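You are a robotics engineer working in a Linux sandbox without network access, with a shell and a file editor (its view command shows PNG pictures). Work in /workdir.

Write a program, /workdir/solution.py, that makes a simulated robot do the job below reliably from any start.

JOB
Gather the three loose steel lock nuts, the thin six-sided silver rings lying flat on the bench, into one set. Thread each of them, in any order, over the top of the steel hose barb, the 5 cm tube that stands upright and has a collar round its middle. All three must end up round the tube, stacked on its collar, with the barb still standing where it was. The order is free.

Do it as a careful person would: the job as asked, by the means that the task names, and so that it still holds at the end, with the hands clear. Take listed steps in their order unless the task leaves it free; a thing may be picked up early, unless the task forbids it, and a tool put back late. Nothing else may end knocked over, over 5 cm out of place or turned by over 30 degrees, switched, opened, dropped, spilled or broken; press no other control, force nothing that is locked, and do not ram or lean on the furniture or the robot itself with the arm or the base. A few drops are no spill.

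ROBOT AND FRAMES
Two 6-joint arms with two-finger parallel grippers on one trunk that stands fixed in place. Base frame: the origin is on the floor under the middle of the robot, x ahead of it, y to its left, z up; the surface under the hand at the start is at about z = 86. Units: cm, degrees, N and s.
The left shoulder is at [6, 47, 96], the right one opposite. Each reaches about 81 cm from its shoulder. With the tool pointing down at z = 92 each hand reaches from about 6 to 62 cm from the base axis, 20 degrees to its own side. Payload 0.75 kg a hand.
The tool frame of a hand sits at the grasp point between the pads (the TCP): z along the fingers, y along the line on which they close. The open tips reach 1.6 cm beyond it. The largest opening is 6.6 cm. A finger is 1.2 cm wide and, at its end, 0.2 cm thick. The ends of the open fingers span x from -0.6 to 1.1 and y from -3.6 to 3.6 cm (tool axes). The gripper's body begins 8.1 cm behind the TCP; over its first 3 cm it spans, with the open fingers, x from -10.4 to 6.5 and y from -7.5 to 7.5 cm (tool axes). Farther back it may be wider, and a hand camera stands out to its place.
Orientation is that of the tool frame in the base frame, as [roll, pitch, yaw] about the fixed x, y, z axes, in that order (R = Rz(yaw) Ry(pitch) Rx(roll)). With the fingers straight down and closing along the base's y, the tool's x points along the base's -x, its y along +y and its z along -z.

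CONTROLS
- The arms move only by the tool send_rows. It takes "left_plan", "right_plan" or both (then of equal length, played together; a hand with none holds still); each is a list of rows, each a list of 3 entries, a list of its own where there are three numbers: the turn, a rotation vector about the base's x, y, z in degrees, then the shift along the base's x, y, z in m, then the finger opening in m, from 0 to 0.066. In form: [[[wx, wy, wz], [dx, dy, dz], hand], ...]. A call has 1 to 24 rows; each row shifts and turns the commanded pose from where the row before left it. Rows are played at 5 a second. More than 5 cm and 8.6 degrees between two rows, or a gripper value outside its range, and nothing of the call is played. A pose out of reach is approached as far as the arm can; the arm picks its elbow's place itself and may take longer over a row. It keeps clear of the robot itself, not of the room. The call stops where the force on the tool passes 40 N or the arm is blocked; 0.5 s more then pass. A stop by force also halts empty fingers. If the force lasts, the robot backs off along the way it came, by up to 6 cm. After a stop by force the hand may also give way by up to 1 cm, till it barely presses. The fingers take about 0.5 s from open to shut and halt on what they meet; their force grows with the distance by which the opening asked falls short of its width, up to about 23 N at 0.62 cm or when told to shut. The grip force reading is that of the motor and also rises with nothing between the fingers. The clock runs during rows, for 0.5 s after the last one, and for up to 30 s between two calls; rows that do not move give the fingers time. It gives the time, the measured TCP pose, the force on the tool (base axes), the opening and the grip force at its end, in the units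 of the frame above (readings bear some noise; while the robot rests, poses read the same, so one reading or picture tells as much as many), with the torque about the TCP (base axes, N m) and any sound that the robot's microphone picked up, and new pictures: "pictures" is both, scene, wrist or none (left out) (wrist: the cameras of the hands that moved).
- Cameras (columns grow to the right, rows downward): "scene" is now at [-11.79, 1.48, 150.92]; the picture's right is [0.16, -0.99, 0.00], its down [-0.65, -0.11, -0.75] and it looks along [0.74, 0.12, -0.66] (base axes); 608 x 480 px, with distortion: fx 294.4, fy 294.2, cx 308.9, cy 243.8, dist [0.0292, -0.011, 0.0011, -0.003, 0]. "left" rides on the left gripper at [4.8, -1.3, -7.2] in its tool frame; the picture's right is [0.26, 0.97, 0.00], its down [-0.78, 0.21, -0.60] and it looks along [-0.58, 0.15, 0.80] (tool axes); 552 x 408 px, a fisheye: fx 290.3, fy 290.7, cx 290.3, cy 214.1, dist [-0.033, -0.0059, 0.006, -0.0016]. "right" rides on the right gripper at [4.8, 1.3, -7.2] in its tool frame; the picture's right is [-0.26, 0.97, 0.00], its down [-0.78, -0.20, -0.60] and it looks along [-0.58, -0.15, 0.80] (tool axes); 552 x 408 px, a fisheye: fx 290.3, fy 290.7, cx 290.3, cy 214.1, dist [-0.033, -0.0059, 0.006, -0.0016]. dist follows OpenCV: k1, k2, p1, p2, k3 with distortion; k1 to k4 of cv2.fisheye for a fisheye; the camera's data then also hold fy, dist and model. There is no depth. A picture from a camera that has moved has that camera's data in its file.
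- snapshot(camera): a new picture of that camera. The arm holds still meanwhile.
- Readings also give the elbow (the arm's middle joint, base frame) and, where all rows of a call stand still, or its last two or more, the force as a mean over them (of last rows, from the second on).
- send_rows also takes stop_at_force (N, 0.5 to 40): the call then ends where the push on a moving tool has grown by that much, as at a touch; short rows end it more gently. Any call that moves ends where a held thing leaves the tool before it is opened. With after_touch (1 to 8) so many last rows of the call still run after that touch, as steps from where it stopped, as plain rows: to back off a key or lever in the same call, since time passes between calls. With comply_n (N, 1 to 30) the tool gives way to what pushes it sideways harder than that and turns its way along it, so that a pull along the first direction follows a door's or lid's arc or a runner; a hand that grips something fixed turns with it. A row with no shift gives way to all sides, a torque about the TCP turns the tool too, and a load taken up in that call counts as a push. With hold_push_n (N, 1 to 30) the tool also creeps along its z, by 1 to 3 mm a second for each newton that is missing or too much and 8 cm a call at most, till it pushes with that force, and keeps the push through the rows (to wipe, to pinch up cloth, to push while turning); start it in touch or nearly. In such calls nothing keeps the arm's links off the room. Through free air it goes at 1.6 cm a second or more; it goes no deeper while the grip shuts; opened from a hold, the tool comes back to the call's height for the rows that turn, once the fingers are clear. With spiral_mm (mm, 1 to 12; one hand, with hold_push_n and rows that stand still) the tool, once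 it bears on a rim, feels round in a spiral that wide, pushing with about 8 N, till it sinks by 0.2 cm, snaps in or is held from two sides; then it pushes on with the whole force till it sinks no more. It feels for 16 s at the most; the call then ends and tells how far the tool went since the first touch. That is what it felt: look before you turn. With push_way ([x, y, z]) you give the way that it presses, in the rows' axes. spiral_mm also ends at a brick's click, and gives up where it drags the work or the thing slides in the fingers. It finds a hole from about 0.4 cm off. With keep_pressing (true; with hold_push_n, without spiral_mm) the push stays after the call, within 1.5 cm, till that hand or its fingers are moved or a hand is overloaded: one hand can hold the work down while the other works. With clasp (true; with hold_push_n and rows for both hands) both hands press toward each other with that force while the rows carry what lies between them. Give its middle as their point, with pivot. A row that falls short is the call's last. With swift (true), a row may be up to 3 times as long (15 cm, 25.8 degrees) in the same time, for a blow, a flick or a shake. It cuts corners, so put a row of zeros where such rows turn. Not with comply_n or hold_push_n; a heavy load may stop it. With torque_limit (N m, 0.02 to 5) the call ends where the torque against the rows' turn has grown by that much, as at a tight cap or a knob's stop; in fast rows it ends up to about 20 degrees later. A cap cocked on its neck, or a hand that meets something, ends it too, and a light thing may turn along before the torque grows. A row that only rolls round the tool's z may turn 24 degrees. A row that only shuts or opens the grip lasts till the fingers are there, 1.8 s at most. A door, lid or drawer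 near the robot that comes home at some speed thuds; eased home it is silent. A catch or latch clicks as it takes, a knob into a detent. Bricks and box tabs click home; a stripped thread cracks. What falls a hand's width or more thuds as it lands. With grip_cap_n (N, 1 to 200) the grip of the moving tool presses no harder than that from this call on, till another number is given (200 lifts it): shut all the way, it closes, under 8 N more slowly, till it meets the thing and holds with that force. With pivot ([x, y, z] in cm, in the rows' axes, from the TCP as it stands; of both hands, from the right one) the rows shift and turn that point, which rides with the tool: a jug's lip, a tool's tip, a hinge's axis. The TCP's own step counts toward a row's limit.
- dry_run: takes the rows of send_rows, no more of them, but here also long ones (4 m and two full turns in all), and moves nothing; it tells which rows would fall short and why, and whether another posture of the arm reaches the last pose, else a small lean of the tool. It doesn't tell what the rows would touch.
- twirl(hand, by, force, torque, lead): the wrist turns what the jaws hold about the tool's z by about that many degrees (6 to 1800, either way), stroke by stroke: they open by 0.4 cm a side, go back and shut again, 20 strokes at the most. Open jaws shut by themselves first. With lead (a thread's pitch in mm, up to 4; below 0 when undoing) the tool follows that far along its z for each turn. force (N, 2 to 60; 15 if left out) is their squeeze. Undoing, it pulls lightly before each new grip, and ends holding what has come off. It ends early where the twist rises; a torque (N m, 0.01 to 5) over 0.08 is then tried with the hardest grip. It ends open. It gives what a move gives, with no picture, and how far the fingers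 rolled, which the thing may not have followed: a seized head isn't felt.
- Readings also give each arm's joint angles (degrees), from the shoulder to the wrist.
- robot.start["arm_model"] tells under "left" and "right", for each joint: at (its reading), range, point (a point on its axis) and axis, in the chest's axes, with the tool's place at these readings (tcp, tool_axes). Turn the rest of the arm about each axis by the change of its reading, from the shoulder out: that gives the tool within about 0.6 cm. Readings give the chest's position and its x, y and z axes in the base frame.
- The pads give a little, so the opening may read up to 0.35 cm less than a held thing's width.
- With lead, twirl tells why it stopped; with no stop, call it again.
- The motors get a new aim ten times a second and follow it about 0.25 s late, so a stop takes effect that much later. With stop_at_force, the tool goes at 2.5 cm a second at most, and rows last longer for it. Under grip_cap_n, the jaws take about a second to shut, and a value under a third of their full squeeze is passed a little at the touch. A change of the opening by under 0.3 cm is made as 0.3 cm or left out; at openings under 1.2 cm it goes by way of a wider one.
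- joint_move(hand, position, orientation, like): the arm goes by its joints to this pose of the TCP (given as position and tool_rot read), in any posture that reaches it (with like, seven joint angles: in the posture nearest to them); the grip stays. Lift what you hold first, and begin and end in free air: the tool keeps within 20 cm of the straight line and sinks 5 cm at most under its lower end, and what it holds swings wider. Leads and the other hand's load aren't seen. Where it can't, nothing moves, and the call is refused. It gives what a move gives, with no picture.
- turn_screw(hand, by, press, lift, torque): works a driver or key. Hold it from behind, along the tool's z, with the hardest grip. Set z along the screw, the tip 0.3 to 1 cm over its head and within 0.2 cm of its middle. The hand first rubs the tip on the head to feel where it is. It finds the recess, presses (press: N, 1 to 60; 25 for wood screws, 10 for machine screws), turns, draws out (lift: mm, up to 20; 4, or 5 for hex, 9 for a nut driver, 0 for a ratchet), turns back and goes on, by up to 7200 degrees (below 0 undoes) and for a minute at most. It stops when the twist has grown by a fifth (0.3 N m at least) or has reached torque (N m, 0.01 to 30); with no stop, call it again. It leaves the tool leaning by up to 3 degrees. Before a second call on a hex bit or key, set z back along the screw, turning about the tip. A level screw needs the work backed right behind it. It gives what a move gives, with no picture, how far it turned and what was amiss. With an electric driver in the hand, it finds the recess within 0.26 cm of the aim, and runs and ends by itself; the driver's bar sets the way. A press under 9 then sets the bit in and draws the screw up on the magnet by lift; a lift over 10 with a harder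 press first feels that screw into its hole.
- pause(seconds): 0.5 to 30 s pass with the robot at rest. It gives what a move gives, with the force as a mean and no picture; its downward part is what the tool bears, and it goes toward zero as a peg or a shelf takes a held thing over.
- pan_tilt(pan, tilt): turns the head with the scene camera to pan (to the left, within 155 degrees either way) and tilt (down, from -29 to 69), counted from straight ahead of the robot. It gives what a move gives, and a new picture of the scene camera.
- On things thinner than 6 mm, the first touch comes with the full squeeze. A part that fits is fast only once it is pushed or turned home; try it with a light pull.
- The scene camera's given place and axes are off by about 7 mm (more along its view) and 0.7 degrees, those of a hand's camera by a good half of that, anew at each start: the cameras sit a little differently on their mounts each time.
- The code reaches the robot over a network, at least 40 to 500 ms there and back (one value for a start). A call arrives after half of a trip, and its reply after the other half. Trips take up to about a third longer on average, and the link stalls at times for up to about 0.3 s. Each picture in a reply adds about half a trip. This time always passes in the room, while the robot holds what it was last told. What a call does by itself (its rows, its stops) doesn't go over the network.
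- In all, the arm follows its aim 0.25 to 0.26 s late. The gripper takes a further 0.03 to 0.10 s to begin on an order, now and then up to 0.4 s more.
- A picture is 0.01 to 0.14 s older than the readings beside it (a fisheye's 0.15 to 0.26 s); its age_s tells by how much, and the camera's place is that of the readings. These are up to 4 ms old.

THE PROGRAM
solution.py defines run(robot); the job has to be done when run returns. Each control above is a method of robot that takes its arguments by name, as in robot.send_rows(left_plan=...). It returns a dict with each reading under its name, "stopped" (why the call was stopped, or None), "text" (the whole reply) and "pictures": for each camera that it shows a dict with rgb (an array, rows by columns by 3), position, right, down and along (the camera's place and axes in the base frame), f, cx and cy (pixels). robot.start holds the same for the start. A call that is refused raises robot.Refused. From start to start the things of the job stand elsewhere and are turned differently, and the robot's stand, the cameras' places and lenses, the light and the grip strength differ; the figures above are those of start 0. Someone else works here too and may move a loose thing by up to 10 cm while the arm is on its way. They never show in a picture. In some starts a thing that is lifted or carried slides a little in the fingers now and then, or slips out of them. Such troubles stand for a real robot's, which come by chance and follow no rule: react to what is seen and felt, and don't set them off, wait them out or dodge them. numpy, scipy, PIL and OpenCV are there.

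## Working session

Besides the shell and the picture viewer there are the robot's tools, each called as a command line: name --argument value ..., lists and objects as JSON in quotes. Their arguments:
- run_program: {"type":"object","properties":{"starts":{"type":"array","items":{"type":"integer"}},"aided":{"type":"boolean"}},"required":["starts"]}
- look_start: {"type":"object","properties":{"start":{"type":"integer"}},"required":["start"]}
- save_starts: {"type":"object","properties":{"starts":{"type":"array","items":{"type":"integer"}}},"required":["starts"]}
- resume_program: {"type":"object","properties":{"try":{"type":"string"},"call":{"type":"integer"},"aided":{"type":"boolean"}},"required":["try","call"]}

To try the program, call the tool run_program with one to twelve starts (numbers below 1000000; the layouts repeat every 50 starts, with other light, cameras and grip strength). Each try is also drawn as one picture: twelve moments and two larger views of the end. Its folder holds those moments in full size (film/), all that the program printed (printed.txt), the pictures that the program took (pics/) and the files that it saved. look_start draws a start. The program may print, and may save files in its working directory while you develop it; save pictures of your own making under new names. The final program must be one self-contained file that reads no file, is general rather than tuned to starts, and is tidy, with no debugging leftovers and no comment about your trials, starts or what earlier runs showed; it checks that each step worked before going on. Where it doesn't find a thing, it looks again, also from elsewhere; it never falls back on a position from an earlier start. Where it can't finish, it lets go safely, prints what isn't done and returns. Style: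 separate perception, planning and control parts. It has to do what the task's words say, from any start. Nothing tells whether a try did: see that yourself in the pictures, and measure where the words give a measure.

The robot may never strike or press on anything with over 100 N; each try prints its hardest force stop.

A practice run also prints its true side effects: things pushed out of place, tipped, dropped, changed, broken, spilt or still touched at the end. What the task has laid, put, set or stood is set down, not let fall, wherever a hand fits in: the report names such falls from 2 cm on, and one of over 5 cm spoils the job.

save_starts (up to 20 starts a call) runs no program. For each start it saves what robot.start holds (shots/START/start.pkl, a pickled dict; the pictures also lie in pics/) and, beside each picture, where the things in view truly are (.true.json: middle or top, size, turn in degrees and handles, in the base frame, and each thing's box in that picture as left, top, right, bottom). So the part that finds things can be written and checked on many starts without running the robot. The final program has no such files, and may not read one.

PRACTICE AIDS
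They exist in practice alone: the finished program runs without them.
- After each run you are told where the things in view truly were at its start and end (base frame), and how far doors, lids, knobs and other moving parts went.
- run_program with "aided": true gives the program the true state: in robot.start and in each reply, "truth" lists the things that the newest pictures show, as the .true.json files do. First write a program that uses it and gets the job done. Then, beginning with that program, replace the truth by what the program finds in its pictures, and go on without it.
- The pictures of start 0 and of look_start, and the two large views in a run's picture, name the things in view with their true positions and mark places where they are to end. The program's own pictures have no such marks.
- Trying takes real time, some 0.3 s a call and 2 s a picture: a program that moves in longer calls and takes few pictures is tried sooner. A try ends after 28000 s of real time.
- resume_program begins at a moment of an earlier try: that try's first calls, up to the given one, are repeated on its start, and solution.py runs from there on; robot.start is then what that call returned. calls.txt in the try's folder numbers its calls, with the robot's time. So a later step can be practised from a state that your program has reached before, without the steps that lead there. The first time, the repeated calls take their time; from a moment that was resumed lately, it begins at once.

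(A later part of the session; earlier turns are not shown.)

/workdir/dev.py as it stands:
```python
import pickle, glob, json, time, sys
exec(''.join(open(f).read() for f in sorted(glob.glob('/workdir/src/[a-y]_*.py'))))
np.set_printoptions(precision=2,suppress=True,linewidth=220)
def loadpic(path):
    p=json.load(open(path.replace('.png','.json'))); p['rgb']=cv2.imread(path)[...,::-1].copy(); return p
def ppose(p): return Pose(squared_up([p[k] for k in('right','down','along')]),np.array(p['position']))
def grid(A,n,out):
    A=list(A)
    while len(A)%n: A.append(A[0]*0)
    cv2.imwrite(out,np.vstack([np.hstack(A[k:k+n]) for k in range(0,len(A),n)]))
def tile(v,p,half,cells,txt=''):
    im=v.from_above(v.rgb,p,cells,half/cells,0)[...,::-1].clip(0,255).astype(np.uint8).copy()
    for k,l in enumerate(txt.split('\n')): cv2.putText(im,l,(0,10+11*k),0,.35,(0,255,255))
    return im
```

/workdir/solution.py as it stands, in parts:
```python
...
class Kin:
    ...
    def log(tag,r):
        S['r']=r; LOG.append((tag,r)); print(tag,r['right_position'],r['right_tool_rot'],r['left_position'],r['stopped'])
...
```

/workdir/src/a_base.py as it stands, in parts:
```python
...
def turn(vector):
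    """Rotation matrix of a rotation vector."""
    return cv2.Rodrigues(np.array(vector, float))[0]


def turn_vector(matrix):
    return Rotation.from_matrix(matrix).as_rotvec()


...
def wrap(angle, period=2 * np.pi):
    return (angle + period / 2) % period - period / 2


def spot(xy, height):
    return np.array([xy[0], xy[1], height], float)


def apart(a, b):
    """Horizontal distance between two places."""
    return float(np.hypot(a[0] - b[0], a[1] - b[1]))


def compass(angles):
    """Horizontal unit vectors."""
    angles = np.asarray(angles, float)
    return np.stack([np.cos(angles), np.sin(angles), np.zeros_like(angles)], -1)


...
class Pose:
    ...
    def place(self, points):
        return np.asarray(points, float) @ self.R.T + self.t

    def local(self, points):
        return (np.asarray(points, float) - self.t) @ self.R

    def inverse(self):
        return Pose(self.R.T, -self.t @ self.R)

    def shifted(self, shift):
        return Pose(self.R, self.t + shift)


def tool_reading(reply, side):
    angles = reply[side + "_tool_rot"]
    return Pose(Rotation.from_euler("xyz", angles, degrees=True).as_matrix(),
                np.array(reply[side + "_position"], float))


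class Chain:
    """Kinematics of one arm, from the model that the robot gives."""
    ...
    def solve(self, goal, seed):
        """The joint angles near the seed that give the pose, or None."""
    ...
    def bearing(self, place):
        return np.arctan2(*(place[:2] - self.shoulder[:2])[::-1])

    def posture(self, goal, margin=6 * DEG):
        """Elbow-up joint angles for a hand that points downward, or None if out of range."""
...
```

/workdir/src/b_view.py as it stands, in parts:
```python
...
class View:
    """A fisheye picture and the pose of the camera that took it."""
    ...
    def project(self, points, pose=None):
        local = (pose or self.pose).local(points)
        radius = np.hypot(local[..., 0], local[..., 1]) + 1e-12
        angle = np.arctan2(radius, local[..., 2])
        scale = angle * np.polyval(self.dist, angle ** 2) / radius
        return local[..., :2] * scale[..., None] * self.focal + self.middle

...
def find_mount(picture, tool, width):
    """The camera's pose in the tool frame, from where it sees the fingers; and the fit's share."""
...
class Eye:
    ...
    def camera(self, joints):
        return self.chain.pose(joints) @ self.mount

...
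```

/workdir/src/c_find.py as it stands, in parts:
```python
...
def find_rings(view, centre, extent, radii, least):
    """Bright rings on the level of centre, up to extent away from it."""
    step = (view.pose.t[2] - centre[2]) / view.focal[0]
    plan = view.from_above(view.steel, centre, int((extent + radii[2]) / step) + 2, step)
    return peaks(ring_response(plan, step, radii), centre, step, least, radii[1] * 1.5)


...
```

View /workdir/v/a.png

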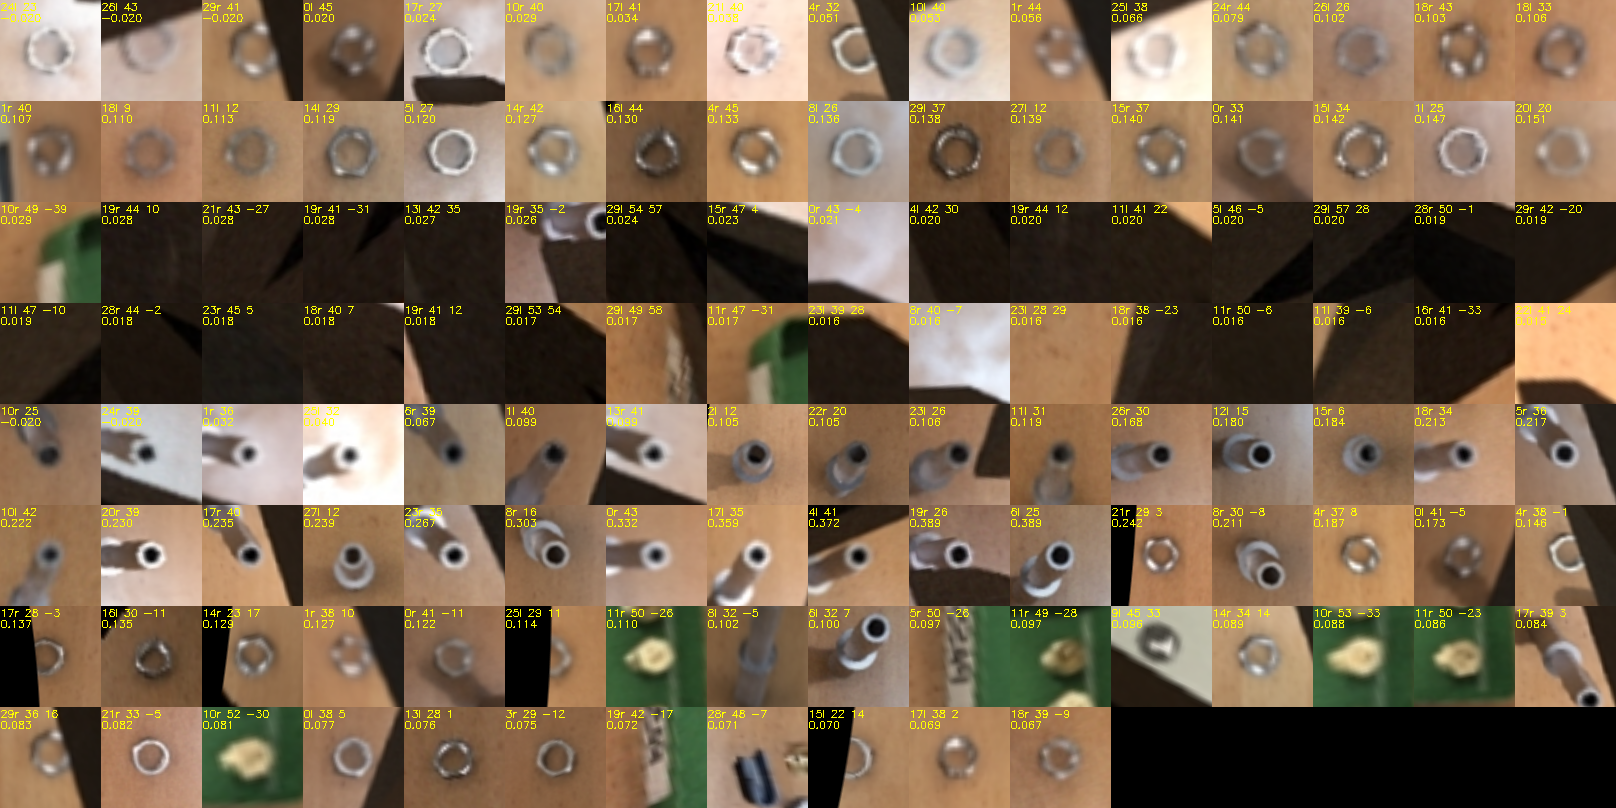

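```bash
cd /workdir; cat > src/e_arm.py <<'E'
# ------------------------------------------------------------------------------------- control

class Trouble(Exception):
    """A step did not work out; the job may go on with another try."""


class Arm:
    """One arm with its hand and camera. Goals are true poses; play and friction are made up for."""

    LAG = np.array([[-0.2, -2.0, -0.75, -0.4, -0.4, -0.4], [0.2, -0.25, -0.15, 0.4, 0.4, 0.4]]) * DEG
    ROWS = 24

    def __init__(self, robot, side):
        self.robot, self.side = robot, side
        self.chain = Chain(robot.start, side)
        self.eye = Eye(self.chain)
        self.lag = self.LAG.copy()
        self._read(robot.start)
        self.command = self.joints
        self.opening = min(self.width, WIDE_OPEN)

    @property
    def pose(self):
        return self.chain.pose(self.joints + self.eye.offsets)

    def _read(self, reply):
        angles = np.radians(reply[self.side + "_joint angles"])[Chain.JOINTS]
        joints = self.chain.solve(tool_reading(reply, self.side), angles)
        self.joints = angles if joints is None else joints
        self.width = reply[self.side + "_width"]
        self.reply = reply

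    def rise_to(self, height):
        """Go straight up by an absolute command, which also tells what the arm now aims at."""
        pose = self.chain.pose(self.joints)
        pose = pose.shifted(UP * max(0.0, height - pose.t[2]))
        self.command = self.chain.solve(pose, self.joints)
        angles = Rotation.from_matrix(pose.R).as_euler("xyz", degrees=True)
        self._read(self.robot.joint_move(hand=self.side, position=pose.t.tolist(),
                                         orientation=angles.tolist()))

    def _play(self, path, rest, look=False):
        poses = [self.chain.pose(joints) for joints in [self.command, *path]]
        poses += poses[-1:] * rest
        rows = [[(turn_vector(b.R @ a.R.T) / DEG).tolist(), ((b.t - a.t) / 100).tolist(), self.opening / 100]
                for a, b in zip(poses, poses[1:])]
        for first in range(0, len(rows), self.ROWS):
            pictures = "wrist" if look and first + self.ROWS >= len(rows) else "none"
            plan = {self.side + "_plan": rows[first:first + self.ROWS]}
            self._read(self.robot.send_rows(pictures=pictures, **plan))
            if self.reply["stopped"]:
                raise Trouble(f"the {self.side} arm was stopped: {self.reply['stopped']}")
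        self.command = path[-1]

    def move(self, goal, pace=3.0, free=True):
        """Go to the pose at pace cm a row. Only moves in free air teach the joints' lag."""
        target = self.chain.posture(goal, 0.0)
        if target is None:
            raise Trouble(f"the {self.side} arm cannot reach {goal.t.round(1)}")
        target = target - self.eye.offsets
        moving = np.abs(target - self.joints) > 0.04 * DEG
        way = (target > self.joints).astype(int), np.arange(6)
        begin = np.where(moving, self.joints + self.lag[way], self.command)
        end = np.where(moving, target + self.lag[way], self.command)
        probes = [self.chain.pose(joints) for joints in np.linspace(begin, end, 9)]
        count = 8 * max(max(np.linalg.norm(b.t - a.t) / pace,
                            np.linalg.norm(turn_vector(b.R @ a.R.T)) / (7.5 * DEG))
                        for a, b in zip(probes, probes[1:]))
        self._play(np.linspace(begin, end, int(count) + 2), rest=1)
        if free:
            self.lag[way] += 0.7 * moving * np.clip(target - self.joints, -DEG, DEG)
        note("move", self, (target - self.joints) / DEG, goal)  # DEV

    def settle(self, goal, point, tolerance, pace=1.0):
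        """Bring a point of the tool over its place in the goal, to within the tolerance."""
        for _ in range(6):
            self.move(goal, pace)
            miss = self.pose.place(point) - goal.place(point)
            if abs(miss[2]) < 0.3:
                if np.hypot(*miss[:2]) < tolerance:
                    return True
                goal = goal.shifted(UP * miss[2])
        return False

    def set_fingers(self, opening):
        self.opening = opening
        self._play([self.command], rest=3)

    def look(self):
        self._play([self.command], rest=0, look=True)
        view = self.eye.see(self.reply["pictures"][self.side], self.joints)
        note("look", self, view)  # DEV
        return view


E
cat > src/z_dev.py <<'E'
import pickle as _pickle, sys as _sys, os as _os
np.set_printoptions(precision=2, suppress=True, linewidth=220)
_LOG = []
_TRUTH = {}
def note(kind, *a):
    who = _sys._getframe(2).f_code.co_name
    if kind == "move":
        arm, err, goal = a
        p = arm.pose; tip = np.array([0, 0, TIP_END])
        print(f"{arm.reply['t']:6.1f} {arm.side[0]} {who:10.10s} tip", p.place(tip), "miss", p.place(tip) - goal.place(tip), "q", err, f"w {arm.width:.2f}")
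    elif kind == "look":
        arm, v = a
        pic = arm.reply["pictures"][arm.side]; n = getattr(arm.eye, "note", None); arm.eye.note = None
        truth = [t for t in arm.reply.get("truth") or [] if t["name"] in ("steel lock nut", "steel hose barb")]
        _LOG.append(dict(who=who, side=arm.side, t=arm.reply["t"], R=v.pose.R, p=v.pose.t, width=arm.width, truth=truth, joints=arm.joints, offsets=arm.eye.offsets,
                         mount=(arm.eye.mount.R, arm.eye.mount.t), pic={k: x for k, x in pic.items() if k != "rgb"}, png=cv2.imencode(".png", pic["rgb"])[1]))
        print(f"{arm.reply['t']:6.1f} {arm.side[0]} LOOK {len(_LOG) - 1} {who} off", arm.eye.offsets / DEG, n and (n[:2], round(n[2], 2)), n[3][6:] if n else "", f"w {arm.width:.2f}",
              [(t["name"][-3:], *t["centre"], t["tilt"]) for t in truth if apart(t["centre"], arm.pose.t) < 4])
    else:
        print("      ", kind, *a)
_run = run
def run(robot):
    try:
        _run(robot)
    finally:
        _pickle.dump(_LOG, open("log.pkl", "wb"))
E
cat > exp1.py <<'E'
LEAN = 27 * DEG
def attitude(heading, lean):
    return turn(UP * heading) @ turn([0, -lean, 0]) @ np.diag([1.0, -1.0, -1.0])
def seat(lean):
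    return np.array([TIP_BACK, 0, TIP_END]) + np.interp(lean, [0, LEAN], [0.49, 0.15]) * np.array([np.cos(lean), 0, np.sin(lean)])
def stance(place, heading, lean=LEAN, point=None):
    R = attitude(heading, lean)
    return Pose(R, place - R @ (seat(lean) if point is None else point))
def run(robot):
    T = robot.start["truth"]
    nuts = [t for t in T if t["name"] == "steel lock nut"]; barb = np.array([t for t in T if t["name"] == "steel hose barb"][0]["centre"])
    arms = {s: Arm(robot, s) for s in SIDES}
    for s, a in arms.items():
        a.eye.mount, share = find_mount(robot.start["pictures"][s], tool_reading(robot.start, s), a.width)
        a.eye.see(robot.start["pictures"][s], a.joints)
        a.rise_to(106)
    def park(a):
        p = np.array([27, 36 * SIDES[a.side], 102.]); a.move(stance(p, a.chain.bearing(p) + SIDES[a.side] * 30 * DEG))
    for a in arms.values(): park(a)
    count = 0
    for s, a in arms.items():
        for x, y in [(24, 22), (24, 17), (24, 4), (35, 4), (35, 20), (46, 20), (46, 6)]:
            p = np.array([x, y * SIDES[s], 97.]); a.move(stance(p, a.chain.bearing(p) + SIDES[s] * 30 * DEG)); a.look()
        for t in list(nuts):
            p = spot(t["centre"], BENCH)
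            if apart(p, a.chain.shoulder) > 62 or apart(barb, a.chain.shoulder) > 64: continue
            nuts.remove(t)
            want = a.chain.bearing(p) + SIDES[s] * 45 * DEG
            head = want + wrap(np.radians(t["yaw"]) - want, 60 * DEG)
            a.set_fingers(3.3)
            a.move(stance(p + 7 * UP, head))
            ok = True
            for h in (7, 3, 1.0):
                a.settle(stance(p + h * UP, head), seat(LEAN), .1)
                v = a.look(); R = find_rings(v, p + .3 * UP, 11, NUT_RING, .04)
                R = sorted(R, key=lambda r: apart(r[0], p)); print("rings", R[:2])
                if not R or apart(R[0][0], p) > 1.5: ok = False; break
                p = spot(R[0][0], BENCH)
            if not ok:
                a.move(stance(p + 8 * UP, head)); continue
            a.settle(stance(p + .8 * UP, head), seat(LEAN), .06)
            a.move(stance(p - .5 * UP, head), .2, False); a.look()
            a.set_fingers(0); a.look()
            a.move(stance(p + 2 * UP, head), .5, False); v = a.look()
            R = find_rings(v, a.pose.place(seat(LEAN)) + .3 * UP, .6, NUT_RING, .02); print("held", R, [a.pose.local(r[0] - .3 * UP) for r in R], seat(LEAN))
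            a.move(stance(p + 8 * UP, head))
            if a.width < 1: continue
            hold = a.pose.local(R[0][0]) if 0 else seat(LEAN)
            b = spot(barb, BARB_TOP); head = a.chain.bearing(b) + SIDES[s] * 30 * DEG
            a.move(stance(b + 3 * UP, head))
            for h in (3, 1.5, .6):
                a.settle(stance(b + h * UP, head, point=hold), hold, .06)
                v = a.look(); R = find_rings(v, a.pose.place(hold) + .3 * UP, .5, NUT_RING, .02)
                if R: hold = a.pose.local(R[0][0] - .3 * UP)
                B = find_rings(v, b, .7, LIP_RING, .02); print("held", R, hold, "barb", B)
                if B: b = B[0][0]
            a.settle(stance(b + .5 * UP, head, point=hold), hold, .05)
            for z in (BARB_TOP - .5, BARB_TOP - 1.3, COLLAR_TOP + count * .4 + .25):
                a.move(stance(spot(b, z), head, point=hold), .2); a.look()
            a.set_fingers(3.6); a.look()
            a.move(stance(b + 2.5 * UP, head), .7); a.look(); count += 1
            a.set_fingers(6.6)
            for d in (-9, 9):
                try:
                    a.move(stance(b + 2.5 * UP + d * compass(head + np.pi / 2), head)); a.look()
                except Trouble: pass
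        a.move(a.pose.shifted(UP * 4)); park(a)

E
cat src/[a-y]_*.py exp1.py src/z_dev.py > solution.py; python -c "import ast;ast.parse(open('solution.py').read())"
cat >> dev.py <<'E'
def load(run):
    d=glob.glob(f'/workdir/runs/{int(run):03d}_*')[0]; L=pickle.load(open(d+'/log.pkl','rb'))
    for e in L: e['run']=int(run)
    return L
def view(e):
    return View(dict(e['pic'],rgb=cv2.imdecode(e['png'],1)),Pose(e['R'],e['p']))
def toolof(e): return Pose(e['R'],e['p'])@Pose(*e['mount']).inverse()
def zoom(v,p,r=50,s=2,txt=''):
    u=v.project(p); M=np.float32([[s,0,-(u[0]-r)*s+(s-1)/2],[0,s,-(u[1]-r)*s+(s-1)/2]])
    im=cv2.warpAffine(v.rgb[...,::-1].astype(np.uint8),M,(int(2*r*s),int(2*r*s)),flags=cv2.INTER_CUBIC)
    for k,l in enumerate(txt.split('\n')): cv2.putText(im,l,(0,10+11*k),0,.38,(0,255,255))
    return im
def note(*a): pass
E
cat > sheet.py <<'E'
from dev import *
L=load(sys.argv[1]); a,b=(int(sys.argv[2]),int(sys.argv[3])) if len(sys.argv)>2 else (0,999)
r=int(sys.argv[4]) if len(sys.argv)>4 else 50
grid([zoom(view(e),toolof(e).place([0,0,1.5]),r,100/r,f"{k} {e['side'][0]} {e['who']}\nz{toolof(e).place([-.14,0,1.63])[2]:.2f} w{e['width']:.2f}") for k,e in enumerate(L) if a<=k<b],8,'v/a.png')
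E
```

```text
(no output)
```

run_program --starts '[6]' --aided true

```text
start 6: the program crashed; ended at 74 s after 46 calls; force stops 1, the hardest at 40 N; side effects: none; picture: runs/007_start6/film.png
truly, at the start (base frame, cm): steel lock nut middle [32.1, -2.2, 86.2], turned -119.0 degrees; steel hose barb middle [34.3, 6.4, 88.6], turned -27.0 degrees; steel lock nut middle [28.0, -6.4, 86.2], turned -150.0 degrees; steel lock nut middle [23.1, 10.2, 86.2], turned 82.0 degrees; parts scale tare button middle [48.9, 31.0, 87.9], slid to -0.0 (shut 0.0, open 0.2); bronze bush middle [53.3, 1.0, 86.5], turned -90.0 degrees; brass fork contact middle [57.5, 6.8, 86.6], turned -166.0 degrees; blue plastic cradle middle [54.4, -1.6, 86.4], turned -113.0 degrees; nickel pipe union middle [58.8, 4.6, 86.7], turned 173.0 degrees; white plastic roller middle [57.4, 0.3, 86.5], turned -68.0 degrees; threaded brass nipple middle [57.1, -2.7, 86.9], turned 178.0 degrees; threaded nickel sleeve middle [60.3, 0.2, 86.7], turned -174.0 degrees; knurled brass screw middle [63.5, 5.8, 86.5], turned -168.0 degrees; brass nozzle middle [60.6, -3.4, 86.7], turned -171.0 degrees; brass nozzle middle [54.8, -24.1, 87.1], turned 164.0 degrees; green tray for passed parts middle [52.5, -27.5, 87.1], turned -90.0 degrees
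truly, at the end (base frame, cm): steel lock nut middle [39.5, -1.1, 86.2], turned -105.0 degrees; steel hose barb middle [34.3, 6.4, 88.6], turned -27.0 degrees; steel lock nut middle [28.2, -6.5, 86.2], turned -150.0 degrees; steel lock nut middle [23.1, 10.2, 86.2], turned 82.0 degrees; blue plastic cradle middle [54.4, -1.6, 86.4], turned -113.0 degrees; parts scale tare button middle [48.9, 31.0, 87.9], slid to -0.0 (shut 0.0, open 0.2); threaded brass nipple middle [57.1, -2.7, 86.9], turned 178.0 degrees; white plastic roller middle [57.4, 0.3, 86.5], turned -68.0 degrees; green tray for passed parts middle [52.5, -27.5, 87.1], turned -90.0 degrees; brass fork contact middle [57.5, 6.8, 86.6], turned -166.0 degrees; nickel pipe union middle [58.8, 4.6, 86.7], turned 173.0 degrees; sponge middle [40.0, 63.0, 87.6]; parts scale middle [57.5, 36.5, 86.9], turned -90.0 degrees; steel cam spindle middle [64.5, 2.3, 87.5], turned 35.0 degrees; knurled brass screw middle [63.5, 5.8, 86.5], turned -168.0 degrees; brass nozzle middle [57.1, 53.1, 87.1], turned -116.0 degrees
truly, parts that move: parts scale tare button slides from 0 (shut) to 2 (open) mm: -0 at the start, -0 to -0 on the way, -0 at the end
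9.23] miss [0.03 0.   0.17] q [-0.01  0.15  0.12  0.02 -0.23  0.07] w 3.30
  59.2 r LOOK 10 run off [-0.   -0.04  0.21 -2.45  0.33  0.92] ((71, 61), 0.38) [ 0.   -0.   -0.01 -0.01 -0.02 -0.  ] w 3.30 [('nut', 28.0, -6.4, 86.2, 0)]
rings [(array([28.4 , -6.94, 86.3 ]), 0.3149093985557556)]
  61.2 r settle     tip [28.49 -6.99 87.12] miss [ 0.11 -0.04  0.05] q [ 0.19  0.08 -0.02 -0.12  0.09  0.39] w 3.30
  62.4 r settle     tip [28.39 -7.11 86.99] miss [ 0.01 -0.16 -0.12] q [ 0.1  -0.04 -0.12 -0.14 -0.12  0.34] w 3.30
  63.5 r settle     tip [28.44 -7.06 86.93] miss [ 0.07 -0.11 -0.06] q [-0.01 -0.11  0.04  0.34 -0.31 -0.56] w 3.30
  64.7 r settle     tip [28.29 -6.83 87.  ] miss [-0.09  0.12  0.07] q [-0.08  0.07  0.05 -0.23  0.13  0.08] w 3.30
  65.9 r settle     tip [28.28 -7.07 87.  ] miss [-0.1  -0.13 -0.  ] q [-0.05  0.13 -0.1  -0.25 -0.29  0.26] w 3.30
  67.1 r settle     tip [28.33 -7.03 86.98] miss [-0.05 -0.08 -0.03] q [-0.03  0.03 -0.06 -0.08 -0.19  0.13] w 3.30
  67.9 r LOOK 11 run off [-0.   -0.04  0.21 -2.45  0.33  0.92] ((71, 54), 0.48) [-0.   -0.01 -0.   -0.01  0.01 -0.  ] w 3.30 [('nut', 28.0, -6.4, 86.2, 0)]
rings [(array([28.4 , -6.95, 86.3 ]), 0.3495863378047943), (array([21.85, -2.78, 86.3 ]), 0.04500737413764)]
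  69.8 r settle     tip [28.4  -6.9  86.89] miss [0.01 0.05 0.03] q [-0.03 -0.05  0.13  0.05 -0.07  0.06] w 3.30
  72.2 r run        tip [28.44 -6.79 86.09] miss [0.06 0.17 0.52] q [-0.04  0.54  0.18  0.05 -0.12  0.02] w 3.35
  73.0 r LOOK 12 run off [-0.   -0.05  0.21 -2.46  0.32  0.92] ((87, 68), 0.38) [ 0.04 -0.02  0.02  0.01  0.02 -0.  ] w 3.35 [('nut', 28.0, -6.4, 86.2, 0)]
Traceback (most recent call last):
  File "solution.py", line 599, in run
    _run(robot)
    ~~~~^^^^^^^
  File "solution.py", line 550, in run
    a.set_fingers(0); a.look()
    ~~~~~~~~~~~~~^^^
  File "solution.py", line 499, in set_fingers
    self._play([self.command], rest=3)
    ~~~~~~~~~~^^^^^^^^^^^^^^^^^^^^^^^^
  File "solution.py", line 464, in _play
    raise Trouble(f"the {self.side} arm was stopped: {self.reply['stopped']}")
<run_path>.Trouble: the right arm was stopped: stopped in row 1 (right hand): the force on the tool passed its limit at 40 N (the readings are from after the stop); the commanded pose is now the measured one
```

```bash
cd /workdir; cat runs/007_start6/printed.txt | head -70; tail -8 runs/007_start6/calls.txt | cut -c1-400; python sheet.py 7
```

```text
  10.2 r park       tip [ 27.09 -36.06 102.59] miss [ 0.11 -0.06  0.52] q [0.19 0.88 0.2  0.18 0.23 0.28] w 6.60
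  16.9 l park       tip [ 27.07  36.1  102.68] miss [0.09 0.1  0.61] q [0.12 1.   0.28 0.29 0.05 0.18] w 6.60
  19.1 r run        tip [ 23.94 -22.02  97.33] miss [-0.04 -0.01  0.27] q [-0.06  0.34  0.24 -0.12 -0.41 -0.38] w 6.60
  19.9 r LOOK 0 run off [-0.   -0.16  0.4  -2.43  0.16  0.71] ((61, 52), 0.3) [ 0.01  0.    0.01  0.05 -0.01  0.02] w 6.60 []
  21.5 r run        tip [ 23.84 -17.06  96.98] miss [-0.14 -0.05 -0.08] q [ 0.09  0.3  -0.43 -0.45  0.45  0.19] w 6.60
  22.3 r LOOK 1 run off [-0.   -0.18  0.4  -2.43  0.17  0.72] ((88, 75), 0.38) [ 0.01 -0.    0.01 -0.01  0.02 -0.02] w 6.60 []
  24.6 r run        tip [23.79 -4.05 96.88] miss [-0.19 -0.03 -0.19] q [-0.22 -0.09 -0.17 -0.03 -0.07 -0.25] w 6.60
  25.4 r LOOK 2 run off [-0.   -0.17  0.33 -2.39  0.21  0.81] ((58, 39), 0.44) [ 0.01  0.01  0.01  0.03 -0.    0.01] w 6.60 []
  27.6 r run        tip [34.81 -3.9  96.93] miss [-0.17  0.11 -0.13] q [-0.32 -0.28  0.23  0.19 -0.37 -0.04] w 6.60
  28.3 r LOOK 3 run off [-0.   -0.09  0.29 -2.42  0.23  0.87] ((36, 28), 0.38) [ 0.01  0.01 -0.    0.02 -0.03  0.01] w 6.60 [('nut', 32.1, -2.2, 86.2, 0)]
  30.8 r run        tip [ 35.01 -19.99  96.77] miss [ 0.04  0.01 -0.3 ] q [ 0.04 -0.5   0.08 -0.02 -0.04 -0.13] w 6.60
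  31.6 r LOOK 4 run off [-0.   -0.06  0.25 -2.47  0.28  0.92] ((62, 56), 0.3) [ 0.    0.01  0.   -0.02 -0.01 -0.03] w 6.60 []
  33.6 r run        tip [ 45.96 -20.04  96.94] miss [-0.02 -0.04 -0.12] q [ 0.07  0.03 -0.27 -0.07  0.28  0.16] w 6.60
  34.4 r LOOK 5 run off [-0.   -0.07  0.26 -2.47  0.3   0.93] ((46, 36), 0.39) [-0.01 -0.    0.    0.03  0.02  0.03] w 6.60 []
  36.7 r run        tip [46.03 -5.97 96.96] miss [ 0.06  0.04 -0.1 ] q [ 0.05 -0.26  0.28 -0.13 -0.13 -0.17] w 6.60
  37.5 r LOOK 6 run off [ 0.   -0.06  0.22 -2.47  0.35  0.95] ((67, 52), 0.38) [-0.   -0.01  0.01  0.01  0.05 -0.  ] w 6.60 []
  41.5 r run        tip [32.11 -2.32 92.34] miss [ 0.03 -0.12 -0.72] q [ 0.04 -0.76 -0.11  0.11 -0.01  0.09] w 3.30
  42.7 r settle     tip [32.06 -2.21 92.74] miss [-0.02 -0.01 -0.33] q [ 0.03 -0.51  0.3  -0.19 -0.31  0.08] w 3.30
  43.9 r settle     tip [32.04 -2.16 93.09] miss [-0.04  0.04  0.03] q [-0.08  0.01  0.    0.08  0.01 -0.03] w 3.30
  44.7 r LOOK 7 run off [ 0.   -0.08  0.22 -2.45  0.35  0.89] ((30, 26), 0.34) [ 0.    0.01 -0.   -0.   -0.03 -0.01] w 3.30 [('nut', 32.1, -2.2, 86.2, 0)]
rings [(array([32.6 , -2.79, 86.3 ]), 0.20278730988502502)]
  47.0 r settle     tip [32.68 -2.73 89.2 ] miss [0.11 0.06 0.14] q [ 0.05 -0.07  0.38  0.02 -0.25 -0.11] w 3.30
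  48.2 r settle     tip [32.55 -2.79 89.11] miss [-0.03  0.01 -0.09] q [-0.02 -0.03 -0.14  0.02  0.19 -0.  ] w 3.30
  49.0 r LOOK 8 run off [ 0.   -0.07  0.21 -2.46  0.34  0.9 ] ((92, 77), 0.31) [-0.01  0.    0.   -0.02 -0.02  0.02] w 3.30 []
rings [(array([35.18,  7.84, 86.3 ]), 0.060197558254003525)]
  50.9 r run        tip [32.59 -2.79 94.1 ] miss [ 0.02 -0.    0.03] q [-0.02 -0.2   0.4   0.01 -0.49  0.32] w 3.30
  54.1 r run        tip [27.95 -6.4  93.52] miss [-0.03  0.01  0.46] q [-0.14  0.7  -0.28  0.41  0.25 -0.55] w 3.30
  55.3 r settle     tip [27.88 -6.41 93.05] miss [-0.1  -0.   -0.02] q [-0.08  0.15 -0.28  0.01  0.29  0.16] w 3.30
  56.1 r LOOK 9 run off [ 0.   -0.04  0.21 -2.45  0.33  0.92] ((49, 36), 0.37) [-0.01 -0.01  0.    0.01  0.03  0.02] w 3.30 [('nut', 28.0, -6.4, 86.2, 0)]
rings [(array([28.38, -6.91, 86.3 ]), 0.28601837158203125)]
  58.4 r settle     tip [28.38 -6.92 89.23] miss [0.03 0.   0.17] q [-0.01  0.15  0.12  0.02 -0.23  0.07] w 3.30
  59.2 r LOOK 10 run off [-0.   -0.04  0.21 -2.45  0.33  0.92] ((71, 61), 0.38) [ 0.   -0.   -0.01 -0.01 -0.02 -0.  ] w 3.30 [('nut', 28.0, -6.4, 86.2, 0)]
rings [(array([28.4 , -6.94, 86.3 ]), 0.3149093985557556)]
  61.2 r settle     tip [28.49 -6.99 87.12] miss [ 0.11 -0.04  0.05] q [ 0.19  0.08 -0.02 -0.12  0.09  0.39] w 3.30
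  62.4 r settle     tip [28.39 -7.11 86.99] miss [ 0.01 -0.16 -0.12] q [ 0.1  -0.04 -0.12 -0.14 -0.12  0.34] w 3.30
  63.5 r settle     tip [28.44 -7.06 86.93] miss [ 0.07 -0.11 -0.06] q [-0.01 -0.11  0.04  0.34 -0.31 -0.56] w 3.30
  64.7 r settle     tip [28.29 -6.83 87.  ] miss [-0.09  0.12  0.07] q [-0.08  0.07  0.05 -0.23  0.13  0.08] w 3.30
  65.9 r settle     tip [28.28 -7.07 87.  ] miss [-0.1  -0.13 -0.  ] q [-0.05  0.13 -0.1  -0.25 -0.29  0.26] w 3.30
  67.1 r settle     tip [28.33 -7.03 86.98] miss [-0.05 -0.08 -0.03] q [-0.03  0.03 -0.06 -0.08 -0.19  0.13] w 3.30
  67.9 r LOOK 11 run off [-0.   -0.04  0.21 -2.45  0.33  0.92] ((71, 54), 0.48) [-0.   -0.01 -0.   -0.01  0.01 -0.  ] w 3.30 [('nut', 28.0, -6.4, 86.2, 0)]
rings [(array([28.4 , -6.95, 86.3 ]), 0.3495863378047943), (array([21.85, -2.78, 86.3 ]), 0.04500737413764)]
  69.8 r settle     tip [28.4  -6.9  86.89] miss [0.01 0.05 0.03] q [-0.03 -0.05  0.13  0.05 -0.07  0.06] w 3.30
  72.2 r run        tip [28.44 -6.79 86.09] miss [0.06 0.17 0.52] q [-0.04  0.54  0.18  0.05 -0.12  0.02] w 3.35
  73.0 r LOOK 12 run off [-0.   -0.05  0.21 -2.46  0.32  0.92] ((87, 68), 0.38) [ 0.04 -0.02  0.02  0.01  0.02 -0.  ] w 3.35 [('nut', 28.0, -6.4, 86.2, 0)]
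Traceback (most recent call last):
  File "solution.py", line 599, in run
    _run(robot)
    ~~~~^^^^^^^
  File "solution.py", line 550, in run
    a.set_fingers(0); a.look()
    ~~~~~~~~~~~~~^^^
  File "solution.py", line 499, in set_fingers
    self._play([self.command], rest=3)
    ~~~~~~~~~~^^^^^^^^^^^^^^^^^^^^^^^^
  File "solution.py", line 464, in _play
    raise Trouble(f"the {self.side} arm was stopped: {self.reply['stopped']}")
<run_path>.Trouble: the right arm was stopped: stopped in row 1 (right hand): the force on the tool passed its limit at 40 N (the readings are from after the stop); the commanded pose is now the measured one
39 64.7 s send_rows
40 65.9 s send_rows
41 67.1 s send_rows
42 67.9 s send_rows
43 69.8 s send_rows
44 72.2 s send_rows
45 73.0 s send_rows
46 74.2 s send_rows
```

View /workdir/runs/007_start6/film.png

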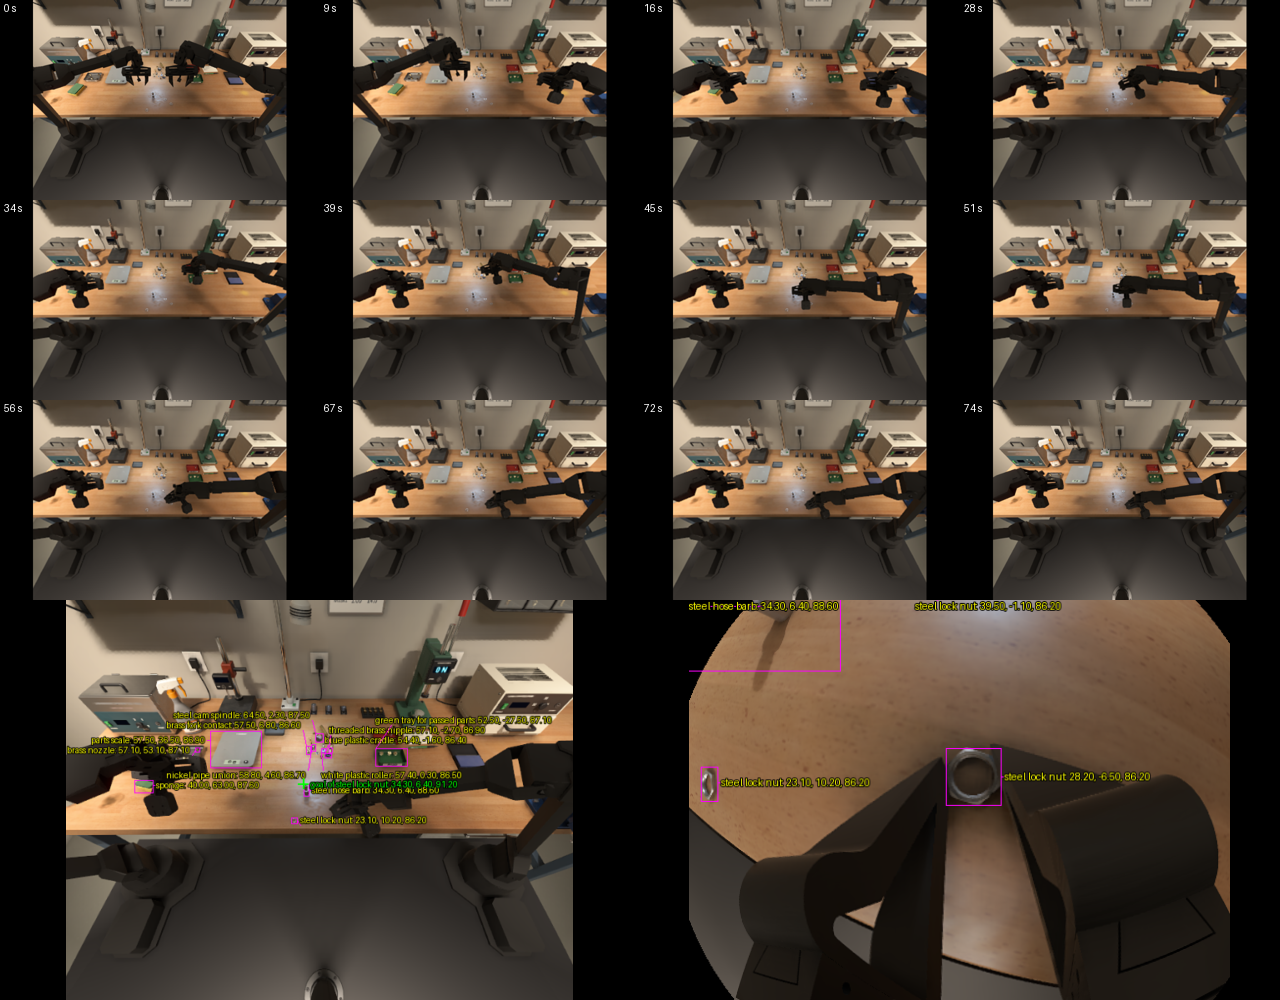

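View /workdir/v/a.png

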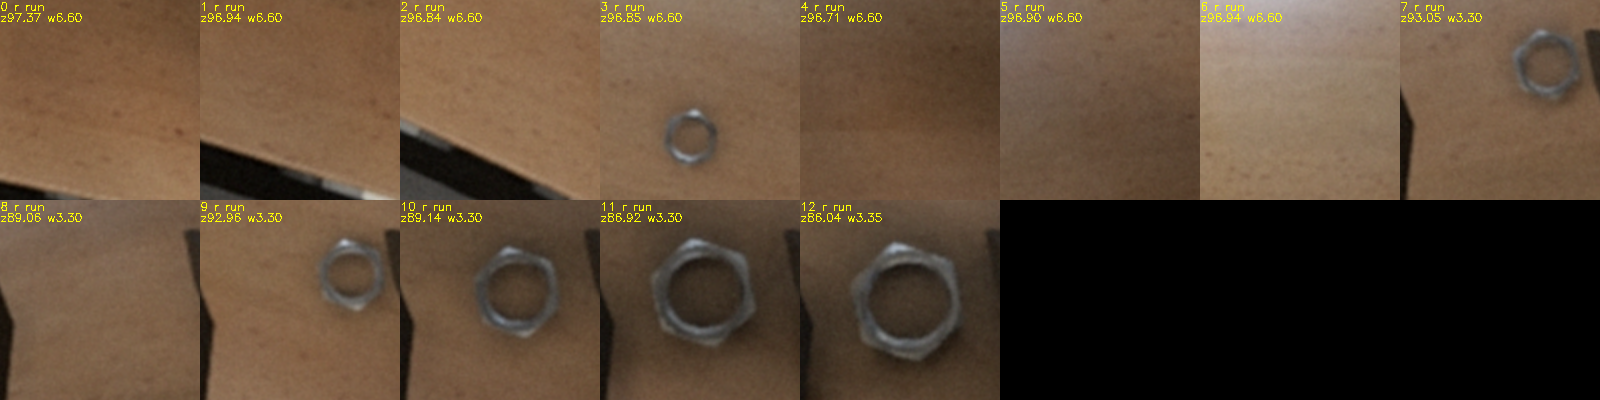

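```bash
cd /workdir; python - <<'E'
s=open('src/e_arm.py').read()
s=s.replace('''            if self.reply["stopped"]:
''','''            if self.reply["stopped"]:
                self.command = self.joints
''')
open('src/e_arm.py','w').write(s)
s=open('src/z_dev.py').read()
s=s.replace('''err, f"w {arm.width:.2f}")''','''err, f"w {arm.width:.2f}", arm.reply[arm.side + "_ft_force"])''')
open('src/z_dev.py','w').write(s)
s=open('exp1.py').read()
head=s[:s.index('def run')]
open('exp2.py','w').write(head+'''
def run(robot):
    T = robot.start["truth"]
    a = Arm(robot, "right"); s = "right"
    a.eye.mount, share = find_mount(robot.start["pictures"][s], tool_reading(robot.start, s), a.width)
    a.eye.see(robot.start["pictures"][s], a.joints)
    a.rise_to(106)
    def st(tag): print(tag, a.pose.place([TIP_BACK, 0, TIP_END]), "w", a.width, a.reply["right_finger_force"], a.reply["right_ft_force"], (a.command - a.joints) / DEG, a.reply["stopped"])
    for x, y in [(26, 20), (26, 14), (30, 10)]:
        p = np.array([x, -y, 95.]); a.move(stance(p, a.chain.bearing(p) - 30 * DEG)); a.look()
    p = np.array([28.4, -6.95, 86]); want = a.chain.bearing(p) - 45 * DEG; head = want + wrap(np.radians(-150) - want, 60 * DEG)
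    for depth, relax, steps in [(.2, 1, 8), (.2, 0, 8), (.5, 1, 8), (.5, 0, 8), (.2, 1, 1), (.2, 0, 1), (-.15, 0, 1)]:
        print("==", depth, relax, steps)
        a.set_fingers(3.3)
        for h in (3, 1):
            a.move(stance(p + h * UP, head)); v = a.look(); R = sorted(find_rings(v, p + .3 * UP, 11, NUT_RING, .08), key=lambda r: apart(r[0], p))
            if R: p = spot(R[0][0], BENCH)
        a.settle(stance(p + .8 * UP, head), seat(LEAN), .1)
        a.move(stance(p - depth * UP, head), .15, False); st("down")
        if relax:
            a._play([a.joints + a.lag.mean(0)], 1); st("relax")
        try:
            for w in np.linspace(3.3, 1.0, steps + 1)[1:]:
                a.opening = w; a._play([a.command], 0); st("close")
            a.set_fingers(0); st("shut")
        except Trouble as e:
            st("TROUBLE"); print(a.reply["text"])
            a.set_fingers(0); st("shut")
        a.look()
        a.move(stance(p + 2 * UP, head), .5, False); v = a.look()
        R = find_rings(v, a.pose.place(seat(LEAN)) + .3 * UP, .6, NUT_RING, .02); print("held", R, [a.pose.local(r[0] - .3 * UP) for r in R], seat(LEAN))
        a.move(stance(p + .1 * UP, head), .2, False); st("put")
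        a.set_fingers(3.3); a.move(stance(p + 2 * UP, head), .5, False)
''')
E
cat src/[a-y]_*.py exp2.py src/z_dev.py > solution.py
```

```text
(no output)
```

run_program --starts '[6]' --aided true

```text
start 6: the program ran to its end; ended at 224 s after 149 calls; force stops 0; side effects: none; picture: runs/008_start6/film.png
truly, at the start (base frame, cm): steel lock nut middle [32.1, -2.2, 86.2], turned -119.0 degrees; steel hose barb middle [34.3, 6.4, 88.6], turned -27.0 degrees; steel lock nut middle [28.0, -6.4, 86.2], turned -150.0 degrees; steel lock nut middle [23.1, 10.2, 86.2], turned 82.0 degrees; parts scale tare button middle [48.9, 31.0, 87.9], slid to -0.0 (shut 0.0, open 0.2); bronze bush middle [53.3, 1.0, 86.5], turned -90.0 degrees; brass fork contact middle [57.5, 6.8, 86.6], turned -166.0 degrees; blue plastic cradle middle [54.4, -1.6, 86.4], turned -113.0 degrees; nickel pipe union middle [58.8, 4.6, 86.7], turned 173.0 degrees; white plastic roller middle [57.4, 0.3, 86.5], turned -68.0 degrees; threaded brass nipple middle [57.1, -2.7, 86.9], turned 178.0 degrees; threaded nickel sleeve middle [60.3, 0.2, 86.7], turned -174.0 degrees; knurled brass screw middle [63.5, 5.8, 86.5], turned -168.0 degrees; brass nozzle middle [60.6, -3.4, 86.7], turned -171.0 degrees; brass nozzle middle [54.8, -24.1, 87.1], turned 164.0 degrees; green tray for passed parts middle [52.5, -27.5, 87.1], turned -90.0 degrees
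truly, at the end (base frame, cm): steel lock nut middle [32.1, -2.2, 86.2], turned -119.0 degrees; steel hose barb middle [34.3, 6.4, 88.6], turned -27.0 degrees; steel lock nut middle [27.5, -6.6, 86.2], turned -150.0 degrees; steel lock nut middle [23.1, 10.2, 86.2], turned 82.0 degrees; parts scale tare button middle [48.9, 31.0, 87.9], slid to -0.0 (shut 0.0, open 0.2); blue plastic cradle middle [54.4, -1.6, 86.4], turned -113.0 degrees; brass fork contact middle [57.5, 6.8, 86.6], turned -166.0 degrees; threaded brass nipple middle [57.1, -2.7, 86.9], turned 178.0 degrees; nickel pipe union middle [58.8, 4.6, 86.7], turned 173.0 degrees; white plastic roller middle [57.4, 0.3, 86.5], turned -68.0 degrees; green tray for passed parts middle [52.5, -27.5, 87.1], turned -90.0 degrees; knurled brass screw middle [63.5, 5.8, 86.5], turned -168.0 degrees; parts scale middle [57.5, 36.5, 86.9], turned -90.0 degrees; steel cam spindle middle [64.5, 2.3, 87.5], turned 35.0 degrees; brass clamp plate middle [68.8, 3.7, 86.2], turned -116.0 degrees; grey counting tray middle [71.0, 22.5, 86.9], turned -90.0 degrees
truly, parts that move: parts scale tare button slides from 0 (shut) to 2 (open) mm: -0 at the start, -0 to -0 on the way, -0 at the end
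, 88.3 ]), 0.15103156864643097)] [array([-0.1 ,  0.08,  1.66])] [-0.01  0.    1.7 ]
 197.4 r run        tip [27.99 -7.07 86.18] miss [-0.01  0.09  0.02] q [-0.02 -0.08  0.19 -0.2  -0.06  0.34] w 1.75 [-1.7, -1.3, 7.3]
put [27.88 -7.13 86.12] w 1.75 18.2 [-1.7, -1.3, 7.3] [ 0.15 -0.35  0.14 -0.55 -0.26  0.47] None
 201.2 r run        tip [28.   -7.23 88.06] miss [ 0.   -0.07 -0.01] q [ 0.02  0.02 -0.02 -0.03 -0.15 -0.05] w 3.35 [1.1, 0.2, -10.1]
== -0.15 0 1
 203.8 r run        tip [27.98 -7.31 88.97] miss [-0.02 -0.15 -0.1 ] q [-0.02  0.04 -0.25  0.22 -0.05 -0.29] w 3.35 [1.8, -0.4, -9.5]
 204.6 r LOOK 27 run off [ 0.   -0.14  0.26 -2.52  0.24  0.84] ((94, 79), 0.41) [ 0.01 -0.01 -0.01 -0.02 -0.   -0.02] w 3.35 [('nut', 27.5, -6.6, 86.2, 0)]
 206.3 r run        tip [27.98 -7.   87.21] miss [0.1  0.12 0.15] q [-0.04  0.02  0.16  0.44  0.05 -0.2 ] w 3.35 [0.7, 0.9, 6.9]
 207.1 r LOOK 28 run off [ 0.   -0.12  0.25 -2.51  0.24  0.84] ((75, 59), 0.46) [-0.    0.01 -0.01  0.02 -0.04  0.02] w 3.35 [('nut', 27.5, -6.6, 86.2, 0)]
 208.9 r settle     tip [27.9  -7.13 86.92] miss [-0.01  0.01  0.06] q [ 0.06  0.11 -0.02 -0.25  0.06  0.05] w 3.35 [-0.7, 2.6, 6.9]
 211.0 r run        tip [27.96 -7.15 86.25] miss [ 0.05 -0.01  0.03] q [ 0.13 -0.    0.15 -0.39 -0.15  0.73] w 3.35 [1.7, 1.9, 6.6]
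down [27.85 -7.22 86.19] w 3.35 0.1 [1.7, 1.9, 6.6] [ 0.27 -0.19  0.19 -0.44 -0.28  0.75] None
close [27.82 -7.21 86.13] w 1.74 16.0 [1.9, 3.6, 8.2] [ 0.25 -0.21  0.1  -0.41 -0.14  0.59] None
shut [27.83 -7.21 86.13] w 1.74 16.5 [0.9, 2.5, 8.9] [ 0.26 -0.21  0.11 -0.41 -0.14  0.61] None
 214.1 r LOOK 29 run off [ 0.   -0.12  0.25 -2.51  0.24  0.84] ((72, 52), 0.4) [-0.01  0.    0.01 -0.    0.02 -0.  ] w 1.74 [('nut', 27.5, -6.6, 86.2, 0)]
 216.3 r run        tip [27.96 -7.05 88.14] miss [0.06 0.09 0.08] q [ 0.05 -0.07  0.29 -0.2  -0.15  0.53] w 1.74 [3.4, 5.3, -6.2]
 217.1 r LOOK 30 run off [ 0.   -0.12  0.26 -2.51  0.25  0.84] ((70, 59), 0.36) [ 0.01 -0.    0.01  0.01  0.01  0.01] w 1.74 [('nut', 27.5, -6.5, 88.2, 0)]
held [(array([27.98, -7.11, 88.41]), 0.12786130607128143)] [array([-0.04,  0.07,  1.69])] [-0.01  0.    1.7 ]
 220.6 r run        tip [27.91 -7.11 86.22] miss [0.01 0.03 0.05] q [ 0.05  0.08 -0.01 -0.16  0.11  0.36] w 1.74 [-0.2, -1.0, 4.8]
put [27.8  -7.18 86.15] w 1.74 16.2 [-0.2, -1.0, 4.8] [ 0.19 -0.11  0.03 -0.2  -0.01  0.39] None
 224.4 r run        tip [27.92 -7.09 88.11] miss [0.01 0.05 0.04] q [ 0.05 -0.    0.11 -0.24  0.    0.71] w 3.34 [0.3, 0.1, -10.3]
```

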